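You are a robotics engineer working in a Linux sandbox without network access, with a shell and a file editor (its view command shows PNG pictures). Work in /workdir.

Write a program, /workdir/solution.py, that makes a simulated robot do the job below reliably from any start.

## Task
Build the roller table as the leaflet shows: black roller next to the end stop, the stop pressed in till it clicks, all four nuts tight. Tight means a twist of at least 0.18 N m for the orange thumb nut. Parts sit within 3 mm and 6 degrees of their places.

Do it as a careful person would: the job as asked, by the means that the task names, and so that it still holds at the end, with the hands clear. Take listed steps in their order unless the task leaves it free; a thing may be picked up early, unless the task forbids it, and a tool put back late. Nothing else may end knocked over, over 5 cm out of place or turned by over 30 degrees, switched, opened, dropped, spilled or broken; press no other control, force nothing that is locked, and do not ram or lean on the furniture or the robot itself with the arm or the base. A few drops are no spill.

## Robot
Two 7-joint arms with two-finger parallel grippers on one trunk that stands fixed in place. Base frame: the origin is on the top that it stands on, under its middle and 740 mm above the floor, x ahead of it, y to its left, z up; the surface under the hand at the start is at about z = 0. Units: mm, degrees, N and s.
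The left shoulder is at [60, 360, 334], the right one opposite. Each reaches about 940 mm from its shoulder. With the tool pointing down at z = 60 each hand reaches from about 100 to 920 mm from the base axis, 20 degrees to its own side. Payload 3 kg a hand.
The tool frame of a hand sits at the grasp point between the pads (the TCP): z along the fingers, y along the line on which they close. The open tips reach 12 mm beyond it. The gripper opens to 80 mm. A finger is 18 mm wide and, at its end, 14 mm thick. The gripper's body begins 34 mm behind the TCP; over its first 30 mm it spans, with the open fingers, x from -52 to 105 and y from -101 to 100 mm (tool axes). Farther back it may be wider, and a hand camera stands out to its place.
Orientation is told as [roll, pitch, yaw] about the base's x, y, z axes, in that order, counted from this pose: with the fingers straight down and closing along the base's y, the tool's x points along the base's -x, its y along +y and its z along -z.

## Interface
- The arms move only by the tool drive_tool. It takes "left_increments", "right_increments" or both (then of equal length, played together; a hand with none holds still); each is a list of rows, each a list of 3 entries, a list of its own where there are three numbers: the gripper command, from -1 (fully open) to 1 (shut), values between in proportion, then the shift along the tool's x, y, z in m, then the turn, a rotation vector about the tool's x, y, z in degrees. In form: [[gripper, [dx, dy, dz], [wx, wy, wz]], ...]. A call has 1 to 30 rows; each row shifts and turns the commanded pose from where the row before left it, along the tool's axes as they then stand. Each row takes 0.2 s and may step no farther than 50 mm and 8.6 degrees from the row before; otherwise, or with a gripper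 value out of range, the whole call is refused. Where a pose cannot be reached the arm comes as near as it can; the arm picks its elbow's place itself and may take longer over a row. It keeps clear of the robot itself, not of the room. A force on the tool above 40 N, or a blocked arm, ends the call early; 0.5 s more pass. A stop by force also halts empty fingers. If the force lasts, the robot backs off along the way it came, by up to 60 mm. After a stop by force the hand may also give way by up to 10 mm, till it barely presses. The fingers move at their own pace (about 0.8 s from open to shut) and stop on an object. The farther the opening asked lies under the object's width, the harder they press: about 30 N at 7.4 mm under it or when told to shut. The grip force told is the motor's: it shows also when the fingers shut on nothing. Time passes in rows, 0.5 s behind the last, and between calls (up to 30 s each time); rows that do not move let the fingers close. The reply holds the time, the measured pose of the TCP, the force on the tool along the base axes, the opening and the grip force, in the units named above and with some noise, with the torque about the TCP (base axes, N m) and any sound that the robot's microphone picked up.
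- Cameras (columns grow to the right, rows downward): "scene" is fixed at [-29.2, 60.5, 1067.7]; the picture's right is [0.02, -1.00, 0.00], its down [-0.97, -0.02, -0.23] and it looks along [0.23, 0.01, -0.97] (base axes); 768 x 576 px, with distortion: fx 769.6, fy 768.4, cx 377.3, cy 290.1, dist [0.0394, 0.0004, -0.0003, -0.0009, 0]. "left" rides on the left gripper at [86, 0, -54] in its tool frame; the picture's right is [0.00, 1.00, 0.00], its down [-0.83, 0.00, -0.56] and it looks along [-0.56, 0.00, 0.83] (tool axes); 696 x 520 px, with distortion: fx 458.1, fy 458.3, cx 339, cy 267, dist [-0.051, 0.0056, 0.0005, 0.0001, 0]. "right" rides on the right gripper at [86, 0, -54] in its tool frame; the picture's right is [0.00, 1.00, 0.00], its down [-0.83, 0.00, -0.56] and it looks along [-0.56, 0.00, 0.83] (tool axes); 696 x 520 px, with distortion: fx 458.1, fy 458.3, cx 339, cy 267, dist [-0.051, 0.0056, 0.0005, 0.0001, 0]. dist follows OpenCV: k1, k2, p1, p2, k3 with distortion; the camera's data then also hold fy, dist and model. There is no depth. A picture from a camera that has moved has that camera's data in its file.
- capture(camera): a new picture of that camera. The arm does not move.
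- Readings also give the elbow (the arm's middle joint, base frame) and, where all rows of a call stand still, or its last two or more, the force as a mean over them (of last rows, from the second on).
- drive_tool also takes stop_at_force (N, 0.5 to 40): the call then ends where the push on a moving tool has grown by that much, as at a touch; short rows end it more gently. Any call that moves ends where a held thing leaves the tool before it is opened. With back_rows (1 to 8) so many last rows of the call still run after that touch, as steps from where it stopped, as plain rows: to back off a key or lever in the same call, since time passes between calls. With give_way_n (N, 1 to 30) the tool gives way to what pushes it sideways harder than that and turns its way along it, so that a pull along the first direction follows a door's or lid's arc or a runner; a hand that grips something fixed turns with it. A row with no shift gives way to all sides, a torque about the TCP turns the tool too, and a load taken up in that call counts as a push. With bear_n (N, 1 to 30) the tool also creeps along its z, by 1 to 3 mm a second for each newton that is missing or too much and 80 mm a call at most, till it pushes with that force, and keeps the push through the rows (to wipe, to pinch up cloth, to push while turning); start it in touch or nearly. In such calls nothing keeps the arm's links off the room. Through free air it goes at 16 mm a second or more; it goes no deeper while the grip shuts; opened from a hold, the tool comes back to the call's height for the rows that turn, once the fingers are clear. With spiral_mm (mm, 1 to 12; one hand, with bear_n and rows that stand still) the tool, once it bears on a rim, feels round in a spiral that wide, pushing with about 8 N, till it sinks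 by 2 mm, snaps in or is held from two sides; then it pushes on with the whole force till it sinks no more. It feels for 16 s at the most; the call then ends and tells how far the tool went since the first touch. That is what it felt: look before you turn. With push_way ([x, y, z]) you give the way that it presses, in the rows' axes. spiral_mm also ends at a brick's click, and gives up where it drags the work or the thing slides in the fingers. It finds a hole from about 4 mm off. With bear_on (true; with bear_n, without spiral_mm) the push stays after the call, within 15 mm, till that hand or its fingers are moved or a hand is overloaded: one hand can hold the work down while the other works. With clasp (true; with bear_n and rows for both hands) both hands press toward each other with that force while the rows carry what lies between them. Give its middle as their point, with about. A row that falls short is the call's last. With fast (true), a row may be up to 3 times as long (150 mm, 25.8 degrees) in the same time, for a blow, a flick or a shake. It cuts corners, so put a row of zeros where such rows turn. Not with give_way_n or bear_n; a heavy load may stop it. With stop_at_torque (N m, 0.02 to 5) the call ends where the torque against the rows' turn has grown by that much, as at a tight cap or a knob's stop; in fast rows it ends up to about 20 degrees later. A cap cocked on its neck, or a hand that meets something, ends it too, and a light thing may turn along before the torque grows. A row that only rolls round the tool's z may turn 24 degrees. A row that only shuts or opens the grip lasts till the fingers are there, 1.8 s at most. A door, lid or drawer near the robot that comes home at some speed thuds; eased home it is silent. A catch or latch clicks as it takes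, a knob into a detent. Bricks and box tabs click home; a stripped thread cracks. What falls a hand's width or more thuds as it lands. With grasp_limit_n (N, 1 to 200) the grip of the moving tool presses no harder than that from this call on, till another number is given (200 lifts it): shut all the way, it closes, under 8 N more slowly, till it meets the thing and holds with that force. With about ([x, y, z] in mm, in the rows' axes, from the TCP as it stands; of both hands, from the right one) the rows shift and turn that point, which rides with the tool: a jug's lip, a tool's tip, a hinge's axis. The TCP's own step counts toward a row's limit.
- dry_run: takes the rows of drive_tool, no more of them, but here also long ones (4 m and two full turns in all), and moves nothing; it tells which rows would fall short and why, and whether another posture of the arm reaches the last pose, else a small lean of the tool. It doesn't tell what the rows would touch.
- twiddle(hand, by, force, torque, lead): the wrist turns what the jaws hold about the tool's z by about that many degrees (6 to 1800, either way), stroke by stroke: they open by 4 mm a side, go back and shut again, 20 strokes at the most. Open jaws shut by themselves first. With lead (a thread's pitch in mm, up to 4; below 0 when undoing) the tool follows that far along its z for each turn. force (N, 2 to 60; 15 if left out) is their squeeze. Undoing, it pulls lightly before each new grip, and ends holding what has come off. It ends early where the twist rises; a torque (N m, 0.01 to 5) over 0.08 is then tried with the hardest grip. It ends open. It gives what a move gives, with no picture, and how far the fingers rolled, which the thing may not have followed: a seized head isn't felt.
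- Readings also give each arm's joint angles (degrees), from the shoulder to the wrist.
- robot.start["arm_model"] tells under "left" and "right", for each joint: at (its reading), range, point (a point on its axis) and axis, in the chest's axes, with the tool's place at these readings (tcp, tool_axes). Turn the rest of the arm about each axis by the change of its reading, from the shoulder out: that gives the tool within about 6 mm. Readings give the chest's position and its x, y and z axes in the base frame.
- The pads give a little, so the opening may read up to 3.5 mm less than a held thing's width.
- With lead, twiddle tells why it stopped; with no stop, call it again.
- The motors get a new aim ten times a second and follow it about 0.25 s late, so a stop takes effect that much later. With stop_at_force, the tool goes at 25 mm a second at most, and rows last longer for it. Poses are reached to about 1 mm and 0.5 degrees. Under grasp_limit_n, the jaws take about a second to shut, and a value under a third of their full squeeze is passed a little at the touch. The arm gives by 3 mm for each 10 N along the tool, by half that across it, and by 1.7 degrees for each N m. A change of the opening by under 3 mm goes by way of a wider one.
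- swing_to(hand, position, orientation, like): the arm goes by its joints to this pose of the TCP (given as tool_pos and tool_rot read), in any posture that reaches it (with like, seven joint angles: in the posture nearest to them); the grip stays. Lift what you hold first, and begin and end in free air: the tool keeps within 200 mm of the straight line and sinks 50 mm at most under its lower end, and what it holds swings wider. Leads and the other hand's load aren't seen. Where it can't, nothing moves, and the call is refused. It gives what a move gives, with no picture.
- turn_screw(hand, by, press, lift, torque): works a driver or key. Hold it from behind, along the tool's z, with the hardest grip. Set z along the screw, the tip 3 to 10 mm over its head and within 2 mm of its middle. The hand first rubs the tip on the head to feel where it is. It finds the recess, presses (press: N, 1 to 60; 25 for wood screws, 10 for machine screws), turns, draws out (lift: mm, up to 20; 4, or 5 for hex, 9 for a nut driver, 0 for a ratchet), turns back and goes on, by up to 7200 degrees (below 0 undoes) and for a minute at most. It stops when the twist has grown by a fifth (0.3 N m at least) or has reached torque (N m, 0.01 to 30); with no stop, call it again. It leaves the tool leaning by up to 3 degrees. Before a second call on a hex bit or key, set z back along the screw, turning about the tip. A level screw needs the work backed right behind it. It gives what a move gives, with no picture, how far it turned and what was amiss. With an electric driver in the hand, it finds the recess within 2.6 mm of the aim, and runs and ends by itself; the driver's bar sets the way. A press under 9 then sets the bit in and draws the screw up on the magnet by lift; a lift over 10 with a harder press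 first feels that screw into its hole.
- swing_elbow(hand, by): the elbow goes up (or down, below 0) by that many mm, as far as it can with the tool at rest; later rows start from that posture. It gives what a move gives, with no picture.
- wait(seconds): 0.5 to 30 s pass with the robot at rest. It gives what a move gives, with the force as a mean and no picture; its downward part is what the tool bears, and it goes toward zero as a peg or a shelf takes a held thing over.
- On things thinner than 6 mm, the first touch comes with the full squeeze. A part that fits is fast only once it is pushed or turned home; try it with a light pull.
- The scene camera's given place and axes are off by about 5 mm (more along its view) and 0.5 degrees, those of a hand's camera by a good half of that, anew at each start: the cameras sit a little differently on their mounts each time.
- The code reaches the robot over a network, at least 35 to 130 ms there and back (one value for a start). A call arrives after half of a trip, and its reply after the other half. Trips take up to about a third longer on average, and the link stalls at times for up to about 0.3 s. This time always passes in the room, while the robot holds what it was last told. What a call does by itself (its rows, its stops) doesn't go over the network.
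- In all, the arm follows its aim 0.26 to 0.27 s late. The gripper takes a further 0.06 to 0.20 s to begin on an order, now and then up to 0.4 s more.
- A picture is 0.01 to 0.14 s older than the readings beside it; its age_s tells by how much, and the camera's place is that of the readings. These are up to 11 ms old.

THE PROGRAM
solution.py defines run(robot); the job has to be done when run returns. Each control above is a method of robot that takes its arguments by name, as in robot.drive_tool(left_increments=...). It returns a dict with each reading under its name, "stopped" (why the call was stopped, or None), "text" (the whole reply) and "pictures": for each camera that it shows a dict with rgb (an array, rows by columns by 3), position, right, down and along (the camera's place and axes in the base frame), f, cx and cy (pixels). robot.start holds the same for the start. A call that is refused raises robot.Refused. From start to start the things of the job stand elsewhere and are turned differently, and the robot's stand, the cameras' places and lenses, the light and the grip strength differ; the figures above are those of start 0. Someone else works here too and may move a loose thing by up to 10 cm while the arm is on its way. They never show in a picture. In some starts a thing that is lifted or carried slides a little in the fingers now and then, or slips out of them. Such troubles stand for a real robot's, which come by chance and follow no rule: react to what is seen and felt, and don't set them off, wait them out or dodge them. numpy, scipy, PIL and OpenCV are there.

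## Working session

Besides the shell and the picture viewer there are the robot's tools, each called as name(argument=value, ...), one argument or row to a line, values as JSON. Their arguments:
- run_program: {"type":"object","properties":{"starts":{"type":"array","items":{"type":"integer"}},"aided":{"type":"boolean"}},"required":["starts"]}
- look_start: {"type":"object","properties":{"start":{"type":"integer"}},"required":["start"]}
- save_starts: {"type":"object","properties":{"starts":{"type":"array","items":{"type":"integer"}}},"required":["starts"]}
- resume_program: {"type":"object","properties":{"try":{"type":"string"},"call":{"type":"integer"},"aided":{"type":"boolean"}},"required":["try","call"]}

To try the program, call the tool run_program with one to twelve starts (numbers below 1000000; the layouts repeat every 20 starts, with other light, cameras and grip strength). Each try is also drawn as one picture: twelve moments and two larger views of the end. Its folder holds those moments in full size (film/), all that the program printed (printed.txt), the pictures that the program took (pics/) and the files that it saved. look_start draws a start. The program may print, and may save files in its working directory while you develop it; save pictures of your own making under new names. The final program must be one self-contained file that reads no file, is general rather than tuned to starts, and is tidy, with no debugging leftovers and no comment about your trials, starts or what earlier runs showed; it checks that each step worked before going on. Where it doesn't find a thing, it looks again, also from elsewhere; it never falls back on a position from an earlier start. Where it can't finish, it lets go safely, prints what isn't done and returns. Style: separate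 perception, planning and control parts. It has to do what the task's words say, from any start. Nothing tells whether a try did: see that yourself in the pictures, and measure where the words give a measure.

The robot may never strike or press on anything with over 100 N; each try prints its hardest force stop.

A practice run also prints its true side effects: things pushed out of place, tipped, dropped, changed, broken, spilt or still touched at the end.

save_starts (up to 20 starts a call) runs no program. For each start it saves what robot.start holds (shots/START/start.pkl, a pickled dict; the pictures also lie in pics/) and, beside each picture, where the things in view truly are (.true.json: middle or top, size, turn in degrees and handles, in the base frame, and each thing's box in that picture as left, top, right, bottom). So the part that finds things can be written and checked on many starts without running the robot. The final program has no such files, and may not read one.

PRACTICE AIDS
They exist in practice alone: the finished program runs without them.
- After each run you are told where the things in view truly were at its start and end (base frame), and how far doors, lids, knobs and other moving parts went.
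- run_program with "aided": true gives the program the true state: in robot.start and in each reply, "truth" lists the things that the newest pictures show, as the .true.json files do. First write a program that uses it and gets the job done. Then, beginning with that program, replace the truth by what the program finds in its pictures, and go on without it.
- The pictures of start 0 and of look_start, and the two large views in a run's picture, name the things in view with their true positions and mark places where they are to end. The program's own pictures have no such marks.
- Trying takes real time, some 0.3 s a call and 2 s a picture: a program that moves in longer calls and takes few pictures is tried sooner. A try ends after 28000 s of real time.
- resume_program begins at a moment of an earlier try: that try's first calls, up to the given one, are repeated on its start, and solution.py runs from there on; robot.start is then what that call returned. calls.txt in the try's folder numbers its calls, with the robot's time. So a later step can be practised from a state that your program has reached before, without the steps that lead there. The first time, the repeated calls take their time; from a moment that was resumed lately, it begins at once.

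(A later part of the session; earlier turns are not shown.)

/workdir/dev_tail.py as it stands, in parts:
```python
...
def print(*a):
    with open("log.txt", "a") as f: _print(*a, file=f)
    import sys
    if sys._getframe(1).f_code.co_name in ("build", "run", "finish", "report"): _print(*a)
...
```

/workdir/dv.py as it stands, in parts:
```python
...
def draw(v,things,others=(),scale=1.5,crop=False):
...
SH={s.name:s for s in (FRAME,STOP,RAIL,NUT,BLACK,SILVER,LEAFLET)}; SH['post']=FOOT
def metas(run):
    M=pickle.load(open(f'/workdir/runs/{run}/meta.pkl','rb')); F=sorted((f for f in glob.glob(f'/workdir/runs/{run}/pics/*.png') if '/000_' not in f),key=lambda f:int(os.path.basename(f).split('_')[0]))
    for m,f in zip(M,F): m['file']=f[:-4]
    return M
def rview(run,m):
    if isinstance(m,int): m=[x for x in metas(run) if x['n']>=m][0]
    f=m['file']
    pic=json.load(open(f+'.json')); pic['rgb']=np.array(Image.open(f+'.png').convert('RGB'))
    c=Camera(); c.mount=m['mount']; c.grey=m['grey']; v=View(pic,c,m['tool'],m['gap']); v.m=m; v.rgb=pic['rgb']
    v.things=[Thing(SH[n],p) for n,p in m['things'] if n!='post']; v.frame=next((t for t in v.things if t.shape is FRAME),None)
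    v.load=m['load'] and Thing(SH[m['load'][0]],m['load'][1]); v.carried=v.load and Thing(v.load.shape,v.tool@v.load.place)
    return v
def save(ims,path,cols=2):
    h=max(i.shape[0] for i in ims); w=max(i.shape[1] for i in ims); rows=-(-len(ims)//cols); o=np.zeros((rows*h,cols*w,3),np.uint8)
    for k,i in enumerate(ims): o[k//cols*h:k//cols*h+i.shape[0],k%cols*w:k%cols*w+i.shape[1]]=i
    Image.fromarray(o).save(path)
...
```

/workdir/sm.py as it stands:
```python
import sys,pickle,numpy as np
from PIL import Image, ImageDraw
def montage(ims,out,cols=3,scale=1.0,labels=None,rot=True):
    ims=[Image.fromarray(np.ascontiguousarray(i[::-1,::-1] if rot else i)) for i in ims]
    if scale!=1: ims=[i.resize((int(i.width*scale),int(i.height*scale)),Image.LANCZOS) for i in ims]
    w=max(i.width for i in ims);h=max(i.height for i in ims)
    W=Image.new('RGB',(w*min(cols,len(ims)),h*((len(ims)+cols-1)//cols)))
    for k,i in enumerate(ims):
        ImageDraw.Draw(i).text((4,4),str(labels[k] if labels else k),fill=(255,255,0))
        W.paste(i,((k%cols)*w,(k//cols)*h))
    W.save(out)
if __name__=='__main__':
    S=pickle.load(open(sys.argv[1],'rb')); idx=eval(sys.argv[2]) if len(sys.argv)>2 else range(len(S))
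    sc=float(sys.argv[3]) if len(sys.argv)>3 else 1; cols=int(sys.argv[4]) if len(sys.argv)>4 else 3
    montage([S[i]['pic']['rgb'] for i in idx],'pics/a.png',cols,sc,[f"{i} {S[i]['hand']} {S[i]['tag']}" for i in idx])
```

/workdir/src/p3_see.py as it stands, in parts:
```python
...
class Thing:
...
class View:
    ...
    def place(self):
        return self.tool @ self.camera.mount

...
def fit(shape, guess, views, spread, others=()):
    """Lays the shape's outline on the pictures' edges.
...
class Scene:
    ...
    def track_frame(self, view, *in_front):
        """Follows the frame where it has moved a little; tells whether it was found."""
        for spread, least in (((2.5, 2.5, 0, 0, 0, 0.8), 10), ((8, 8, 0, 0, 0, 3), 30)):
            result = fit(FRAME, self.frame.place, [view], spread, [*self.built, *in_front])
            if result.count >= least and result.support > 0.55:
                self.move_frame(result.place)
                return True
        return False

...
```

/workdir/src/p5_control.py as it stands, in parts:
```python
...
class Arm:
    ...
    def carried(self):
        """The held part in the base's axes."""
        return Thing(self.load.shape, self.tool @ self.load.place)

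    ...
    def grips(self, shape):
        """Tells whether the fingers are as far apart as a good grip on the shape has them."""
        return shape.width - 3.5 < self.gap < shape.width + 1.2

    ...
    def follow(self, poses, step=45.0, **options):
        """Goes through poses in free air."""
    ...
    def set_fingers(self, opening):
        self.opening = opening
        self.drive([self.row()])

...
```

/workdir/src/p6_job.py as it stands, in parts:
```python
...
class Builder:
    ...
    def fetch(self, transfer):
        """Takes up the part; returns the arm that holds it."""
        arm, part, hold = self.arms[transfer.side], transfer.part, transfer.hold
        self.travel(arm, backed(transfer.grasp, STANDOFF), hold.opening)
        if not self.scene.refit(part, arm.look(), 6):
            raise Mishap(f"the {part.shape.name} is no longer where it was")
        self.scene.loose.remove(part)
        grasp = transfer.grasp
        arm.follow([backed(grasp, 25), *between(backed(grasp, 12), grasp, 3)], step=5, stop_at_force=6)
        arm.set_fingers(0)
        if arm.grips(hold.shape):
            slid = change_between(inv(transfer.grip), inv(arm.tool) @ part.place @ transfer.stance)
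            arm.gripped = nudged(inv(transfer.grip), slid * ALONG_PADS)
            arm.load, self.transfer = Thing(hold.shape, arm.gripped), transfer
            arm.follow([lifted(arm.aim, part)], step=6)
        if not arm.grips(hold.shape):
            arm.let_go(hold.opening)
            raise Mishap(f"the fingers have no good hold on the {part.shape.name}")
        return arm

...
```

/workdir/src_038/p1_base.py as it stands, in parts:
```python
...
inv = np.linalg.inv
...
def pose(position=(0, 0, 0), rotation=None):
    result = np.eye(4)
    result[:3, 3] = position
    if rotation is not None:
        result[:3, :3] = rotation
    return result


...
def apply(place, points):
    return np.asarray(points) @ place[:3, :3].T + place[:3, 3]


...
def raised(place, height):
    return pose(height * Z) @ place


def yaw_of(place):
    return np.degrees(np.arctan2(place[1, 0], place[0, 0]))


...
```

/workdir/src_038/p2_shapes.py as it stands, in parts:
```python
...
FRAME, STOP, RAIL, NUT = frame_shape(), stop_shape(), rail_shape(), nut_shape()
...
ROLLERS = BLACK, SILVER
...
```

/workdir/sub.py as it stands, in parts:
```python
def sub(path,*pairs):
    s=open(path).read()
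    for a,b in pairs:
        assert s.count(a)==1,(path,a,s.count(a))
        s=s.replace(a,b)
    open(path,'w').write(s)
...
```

```bash
cd /workdir; grep -n "track_frame\|^== build_in\|fit shows" runs/039_start80/log.txt | head -70 | cut -c1-110; ls runs/039_start80; cat runs/039_start80/calls.txt | head -3; tail -30 runs/039_start80/printed.txt
```

```text
38:== build_in end stop
51:   fit track_frame frame [0.15, -0.06, 0.0, 0.0, -0.0, 0.08] 0.89 151
63:   fit track_frame frame [0.13, 0.39, 0.0, 0.0, -0.0, 0.05] 0.81 216
64:   fit shows end stop [-0.3, -0.16, -0.0, 0.0, -0.0, -0.0] 1.0 58
65:== build_in black roller
79:   fit track_frame frame [-0.06, -0.14, -0.0, -0.0, -0.0, 0.06] 0.83 169
89:   fit track_frame frame [1.69, 0.02, 0.0, 0.0, -0.0, 0.09] 0.81 221
90:   fit shows black roller [-0.84, 0.39, -0.0, 0.0, -0.0, -0.0] 0.97 74
91:== build_in silver roller
107:   fit track_frame frame [-0.18, -0.08, 0.0, -0.0, 0.0, -0.02] 0.89 198
115:   fit track_frame frame [0.0, 0.47, -0.0, -0.0, 0.0, -0.03] 0.91 235
116:   fit shows silver roller [0.57, 0.26, 0.0, -0.0, -0.0, 0.0] 0.93 84
117:== build_in silver roller
131:   fit track_frame frame [0.37, -0.03, 0.0, -0.0, -0.0, -0.06] 0.74 153
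139:   fit track_frame frame [0.57, -0.14, 0.0, 0.0, 0.0, 0.04] 0.83 223
140:   fit shows silver roller [-0.03, 0.35, 0.0, -0.0, -0.0, -0.0] 0.91 118
141:== build_in silver roller
154:   fit track_frame frame [0.2, -0.11, 0.0, -0.0, 0.0, 0.03] 0.77 203
162:   fit track_frame frame [0.14, -0.19, -0.0, -0.0, -0.0, -0.05] 0.78 284
163:   fit shows silver roller [-0.79, 0.41, 0.0, -0.0, -0.0, -0.0] 0.99 120
164:== build_in silver roller
177:   fit track_frame frame [0.22, 0.14, 0.0, -0.0, 0.0, 0.07] 0.83 179
185:   fit track_frame frame [0.08, -0.19, 0.0, 0.0, 0.0, -0.08] 0.81 234
186:   fit shows silver roller [0.57, 0.1, 0.0, -0.0, 0.0, 0.0] 0.87 101
187:== build_in silver roller
200:   fit track_frame frame [0.15, 0.22, 0.0, -0.0, 0.0, 0.04] 0.88 145
210:   fit track_frame frame [0.36, -0.3, 0.0, 0.0, 0.0, 0.02] 0.91 196
211:   fit shows silver roller [-0.64, 0.41, 0.0, -0.0, 0.0, 0.0] 0.95 95
212:== build_in rail
227:   fit track_frame frame [-0.33, 0.27, -0.0, 0.0, 0.0, -0.02] 0.95 193
235:   fit track_frame frame [-0.11, 0.07, -0.0, 0.0, 0.0, 0.07] 0.97 108
236:   fit shows rail [-0.08, -0.86, 0.0, -0.0, 0.0, -0.01] 0.99 68
237:== build_in rail
254:   fit track_frame frame [0.17, -0.11, -0.0, -0.0, 0.0, -0.03] 0.92 93
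262:   fit track_frame frame [-0.19, -1.07, 0.0, 0.0, -0.0, 0.05] 0.55 66
263:   fit track_frame frame [-9.86, -1.2, 0.0, 0.0, -0.0, 0.11] 0.61 66
264:   fit shows rail [0.35, -0.06, 0.0, 0.0, 0.0, -0.15] 0.65 83
265:== build_in nut
301:   fit track_frame frame [-0.31, 0.86, -0.0, 0.0, 0.0, -0.08] 0.73 93
314:   fit track_frame frame [0.0, 0.15, 0.0, 0.0, -0.0, -0.11] 0.74 85
327:   fit track_frame frame [-0.06, -0.19, -0.0, 0.0, 0.0, 0.12] 0.72 87
352:   fit track_frame frame [4.61, -0.6, 0.0, 0.0, -0.0, 0.25] 0.52 121
353:   fit track_frame frame [8.57, 2.07, 0.0, 0.0, -0.0, -0.8] 0.7 156
369:== build_in nut
382:   fit track_frame frame [1.27, -2.07, -0.0, -0.0, 0.0, 0.72] 0.91 64
395:   fit track_frame frame [0.22, -0.33, 0.0, -0.0, -0.0, -0.06] 0.95 155
396:   fit shows nut [-0.24, 0.34, -0.0, -0.0, 0.0, -0.0] 0.86 95
401:   fit track_frame frame [-0.14, 0.2, -0.0, 0.0, 0.0, 0.1] 0.83 53
402:   fit shows nut [0.17, 0.05, -0.0, -0.0, 0.0, 0.0] 0.76 96
447:== build_in nut
481:   fit track_frame frame [0.88, -0.4, -0.0, 0.0, -0.0, -0.07] 0.88 147
492:   fit track_frame frame [-0.2, 0.2, 0.0, 0.0, 0.0, -0.22] 0.99 74
493:   fit shows nut [-0.0, 0.34, -0.0, -0.0, 0.0, 0.0] 0.98 96
499:   fit track_frame frame [0.29, 0.03, -0.0, 0.0, -0.0, -0.01] 0.83 88
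500:   fit shows nut [-0.15, 0.15, -0.0, 0.0, 0.0, 0.0] 0.76 95
548:== build_in nut
584:   fit track_frame frame [0.1, 0.62, 0.0, 0.0, -0.0, 0.03] 0.9 72
595:   fit track_frame frame [0.42, 0.25, -0.0, 0.0, 0.0, 0.13] 0.88 48
596:   fit shows nut [-0.36, 0.13, -0.0, -0.0, 0.0, 0.0] 0.91 95
601:   fit track_frame frame [0.19, 0.17, 0.0, 0.0, -0.0, -0.11] 0.92 63
602:   fit shows nut [-0.11, -0.2, -0.0, 0.0, 0.0, 0.0] 0.81 95
656:== build_in nut
688:   fit track_frame frame [0.75, -1.22, 0.0, 0.0, -0.0, -0.44] 0.88 64
701:   fit track_frame frame [-0.57, 0.28, -0.0, 0.0, -0.0, 0.7] 0.69 26
702:   fit shows nut [0.06, 0.24, -0.0, -0.0, 0.0, 0.0] 0.92 95
708:   fit track_frame frame [-0.01, 0.65, 0.0, -0.0, 0.0, 0.01] 0.87 67
709:   fit shows nut [-0.23, -0.14, -0.0, 0.0, 0.0, 0.0] 0.85 96
calls.txt
film
film.png
log.txt
meta.pkl
pics
printed.txt
solution.py
1 1.2 s drive_tool
2 2.4 s drive_tool
3 5.3 s drive_tool
nut: the nut does not go in
The roller table is built.
```

```bash
cd /workdir; cat > v.py <<'E'
from dv import *
ims=[]
for n in (170,181,200,249):
    v=rview('039_start80',n); k=v.m['built']; T=v.things
    ims.append(draw(v,[T[0],*T[2:2+k]],[T[0],*T[2:2+k]]+([v.carried] if v.load else []),scale=1.2)); print(v.m['n'],v.m['side'],T[0].middle,yaw_of(T[0].place))
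save(ims,'/tmp/a.png')
E
python v.py
```

```text
172 right [297.23 136.32   0.  ] -90.15822447698216
182 right [295.96 146.02   0.  ] -90.0785185787521
200 right [295.96 146.02   0.  ] -90.0785185787521
249 right [298.82 137.82   0.  ] -90.94497154888174
```

View /tmp/a.png

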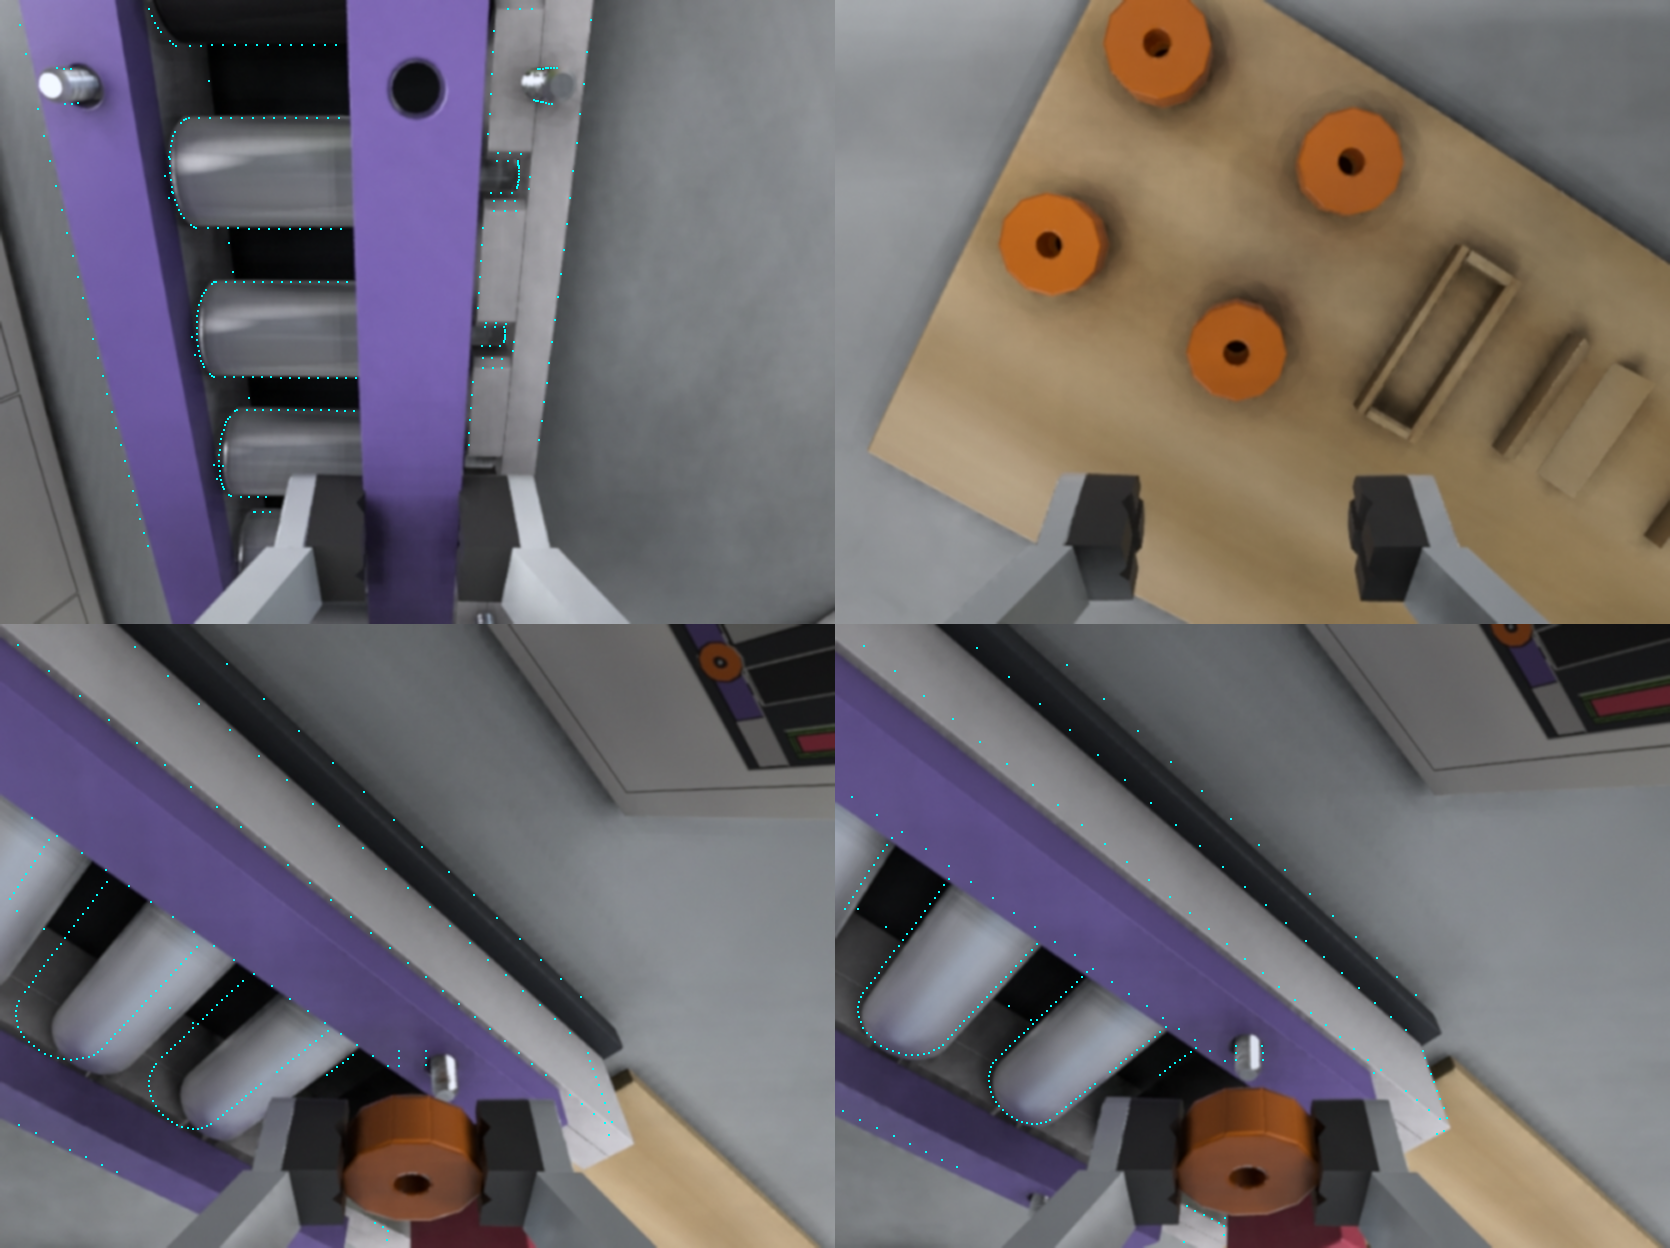

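```bash
cd /workdir; cat > v.py <<'E'
import re,glob,collections
n=0
for d in sorted(glob.glob('runs/03[3789]_start*')):
    L=open(d+'/log.txt').read().split('\n')
    for i,l in enumerate(L):
        if 'track_frame' in l:
            n+=1
            if 'track_frame' in L[i+1]:
                print(d[5:],L[i-1].split()[0] if 'look' in L[i-1] else L[i-2].split()[0]+'H',l[25:].replace(' 0.0,','').replace(' -0.0,',''),'|',L[i+1][25:].replace(' 0.0,','').replace(' -0.0,',''))
print(n)
E
python v.py
```

```text
033_start40 #265H [-1.02, 0.21, 0.1] 0.54 13 | [-0.11, 0.02, -0.14] 0.77 13
033_start44 #523 [0.0, 0.0] 0.0 1 | [0.0, 0.0] 0.0 1
033_start44 #545 [0.0, 0.0] 0.0 1 | [0.0, 0.0] 0.0 1
033_start44 #574 [0.0, 0.0] 0.0 1 | [0.0, 0.0] 0.0 1
033_start44 #576 [-0.48, 0.46, -0.52] 0.54 113 | [0.79, 1.15, -0.44] 0.63 129
033_start44 #597 [0.0, 0.0] 0.0 1 | [0.0, 0.0] 0.0 1
033_start45 #169 [-0.0, 0.0] 0.0 1 | [-0.0, 0.0] 0.0 1
033_start45 #449 [0.0, 0.06, -0.03] 1.0 5 | [0.0, 0.06, -0.04] 1.0 5
037_start44 #170 [-0.13, -0.15, 0.04] 1.0 9 | [-0.92, -0.18, 0.02] 1.0 10
037_start53 #464H [1.28, 1.03, -0.22] 0.53 57 | [1.04, -1.87, -1.03] 0.53 38
037_start54 #170 [-0.0, -0.07, -0.13] 1.0 6 | [-0.0, -0.06, -0.13] 1.0 6
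037_start55 #244 [-0.0, -0.13, -0.03] 1.0 6 | [-0.0, -0.14, -0.03] 1.0 6
037_start57 #440 [-0.26, 0.29, -0.16] 0.75 8 | [0.57, 0.83, 0.25] 0.93 14
038_start63 #159 [0.0, -0.28, 0.02] 1.0 5 | [0.0, -0.3, 0.02] 1.0 5
038_start64 #433 [0.0, -0.0] 0.0 1 | [0.0, -0.0] 0.0 1
038_start72 #203 [0.0, -0.05, 0.11] 1.0 6 | [0.0, -0.06, 0.11] 1.0 6
039_start75 #171 [0.0, 0.1, -0.01] 1.0 5 | [0.0, 0.1, -0.0] 1.0 5
039_start79 #170 [0.0, -0.05, 0.01] 1.0 6 | [-0.0, -0.05, 0.01] 1.0 6
039_start80 #178 [-0.19, -1.07, 0.05] 0.55 66 | [-9.86, -1.2, 0.11] 0.61 66
039_start80 #232 [4.61, -0.6, 0.25] 0.52 121 | [8.57, 2.07, -0.8] 0.7 156
039_start81 #170 [0.0, -0.28, 0.05] 1.0 5 | [0.0, -0.28, 0.05] 1.0 5
039_start82 #306 [-0.0, 0.21, 0.05] 1.0 6 | [-0.0, 0.21, 0.05] 1.0 6
1602
```

```bash
cd /workdir; cat > v.py <<'E'
from dv import *
import sys
res=[]
for run in sys.argv[1:]:
    for m in metas(run):
        if not m['load'] or m['tool'][2,3]>130: continue
        v=rview(run,m); k=m['built']; T=v.things; fr=T[0]
        if abs(apply(inv(fr.place),v.carried.middle)[1])>70 or abs(apply(inv(fr.place),v.carried.middle)[0])>160: continue
        out=[]
        for dx in (0,8,-10):
            sh=fr.place@pose(dx*X)@inv(fr.place)
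            r=fit(FRAME,sh@fr.place,[v],(2.5,2.5,0,0,0,.8),[Thing(t.shape,sh@t.place) for t in T[2:2+k]]+[v.carried])
            out+=[r.support,r.crosswise]
        res.append((run,m['n'],v.load.shape.name,out))
import pickle; pickle.dump(res,open('/tmp/cw_%s.pkl'%sys.argv[1],'wb'))
E
(python v.py 039_start7{5,6,7,8,9} 039_start80 038_start6{3,4,5} & python v.py 039_start8{1,2,3,4,5,6} 038_start6{6,7,8}; wait); python - <<'E'
import pickle,glob,numpy as np
R=sum((pickle.load(open(f,'rb')) for f in glob.glob('/tmp/cw_*.pkl')),[])
for name in sorted({r[2] for r in R}):
    A=np.array([r[3] for r in R if r[2]==name]); print(name,len(A),'true cw',np.round(np.sort(A[:,1])[:6],2),'false accepted now',np.mean(A[:,[2,4]]>.55).round(2),[ (t,np.mean((A[:,[2,4]]>.55)&(A[:,[3,5]]>t)).round(2)) for t in (.2,.3,.4,.5)])
print([(r[0],r[1],r[2],np.round(r[3][:2],2)) for r in R if r[3][1]<.5])
E
```

```text
black roller 18 true cw [0.52 0.6  0.68 0.68 0.7  0.7 ] false accepted now 0.17 [(0.2, np.float64(0.17)), (0.3, np.float64(0.06)), (0.4, np.float64(0.0)), (0.5, np.float64(0.0))]
end stop 20 true cw [0.76 0.79 0.81 0.82 0.83 0.84] false accepted now 0.5 [(0.2, np.float64(0.48)), (0.3, np.float64(0.2)), (0.4, np.float64(0.02)), (0.5, np.float64(0.0))]
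nut 75 true cw [0.11 0.25 0.45 0.59 0.6  0.69] false accepted now 0.51 [(0.2, np.float64(0.3)), (0.3, np.float64(0.23)), (0.4, np.float64(0.19)), (0.5, np.float64(0.15))]
rail 36 true cw [0.64 0.65 0.72 0.76 0.76 0.77] false accepted now 0.39 [(0.2, np.float64(0.39)), (0.3, np.float64(0.25)), (0.4, np.float64(0.04)), (0.5, np.float64(0.0))]
silver roller 92 true cw [0.48 0.52 0.55 0.56 0.6  0.6 ] false accepted now 0.41 [(0.2, np.float64(0.4)), (0.3, np.float64(0.23)), (0.4, np.float64(0.01)), (0.5, np.float64(0.0))]
[('039_start78', 121, 'silver roller', array([0.74, 0.48])), ('039_start80', 200, 'nut', array([0.73, 0.25])), ('039_start80', 208, 'nut', array([0.74, 0.11])), ('039_start85', 271, 'nut', array([0.76, 0.45]))]
```

```bash
cd /workdir; rm -rf src_039; cp -r src src_039; python - <<'E'
from sub import sub
sub('src/p3_see.py',("""        for spread, least in (((2.5, 2.5, 0, 0, 0, 0.8), 10), ((8, 8, 0, 0, 0, 3), 30)):
            result = fit(FRAME, self.frame.place, [view], spread, [*self.built, *in_front])
            if result.count >= least and result.support > 0.55:
""","""        for spread, least, support in (((2.5, 2.5, 0, 0, 0, 0.8), 10, 0.55), ((8, 8, 0, 0, 0, 3), 30, 0.68)):
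            result = fit(FRAME, self.frame.place, [view], spread, [*self.built, *in_front])
            if result.count >= least and result.support > support and result.crosswise > 0.35:
"""))
sub('src/p6_job.py',("""        arm.set_fingers(0)
        if arm.grips(hold.shape):
            slid""","""        arm.set_fingers(0)
        if part.shape in ROLLERS and arm.gap > hold.shape.width - 0.3:      # the fingertips have caught the cradle
            arm.set_fingers(hold.opening)
            arm.follow([raised(grasp, 1)])
            arm.set_fingers(0)
        if arm.grips(hold.shape):
            slid"""))
E
awk 'length>120' src/*.py; ./mkdev.sh
cat > v.py <<'E'
from dv import *
import sys
# replay of the frame tracking on pictures without a load
low=[];n=0
for run in sys.argv[1:]:
    M=metas(run)
    for m,nx in zip(M,M[1:]):
        if m['load'] or not m['built'] or not m['things']: continue
        v=rview(run,m); k=m['built']; T=v.things; fr=T[0]; k2=nx['built']; T2=[Thing(SH[a],p) for a,p in nx['things'] if a!='post']
        r=fit(FRAME,fr.place,[v],(2.5,2.5,0,0,0,.8),T2[2:2+k2])
        if r.count>=10 and r.support>.55:
            n+=1
            if r.crosswise<.45: print(run,m['n'],round(m['tool'][2,3]),round(r.support,2),round(r.crosswise,2),r.count,k,k2)
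print(n)
E
(python v.py 039_start7{5,6,7,8,9} 039_start80 & python v.py 039_start8{1,2,3,4,5,6}; wait)
```

```text
107
114
```

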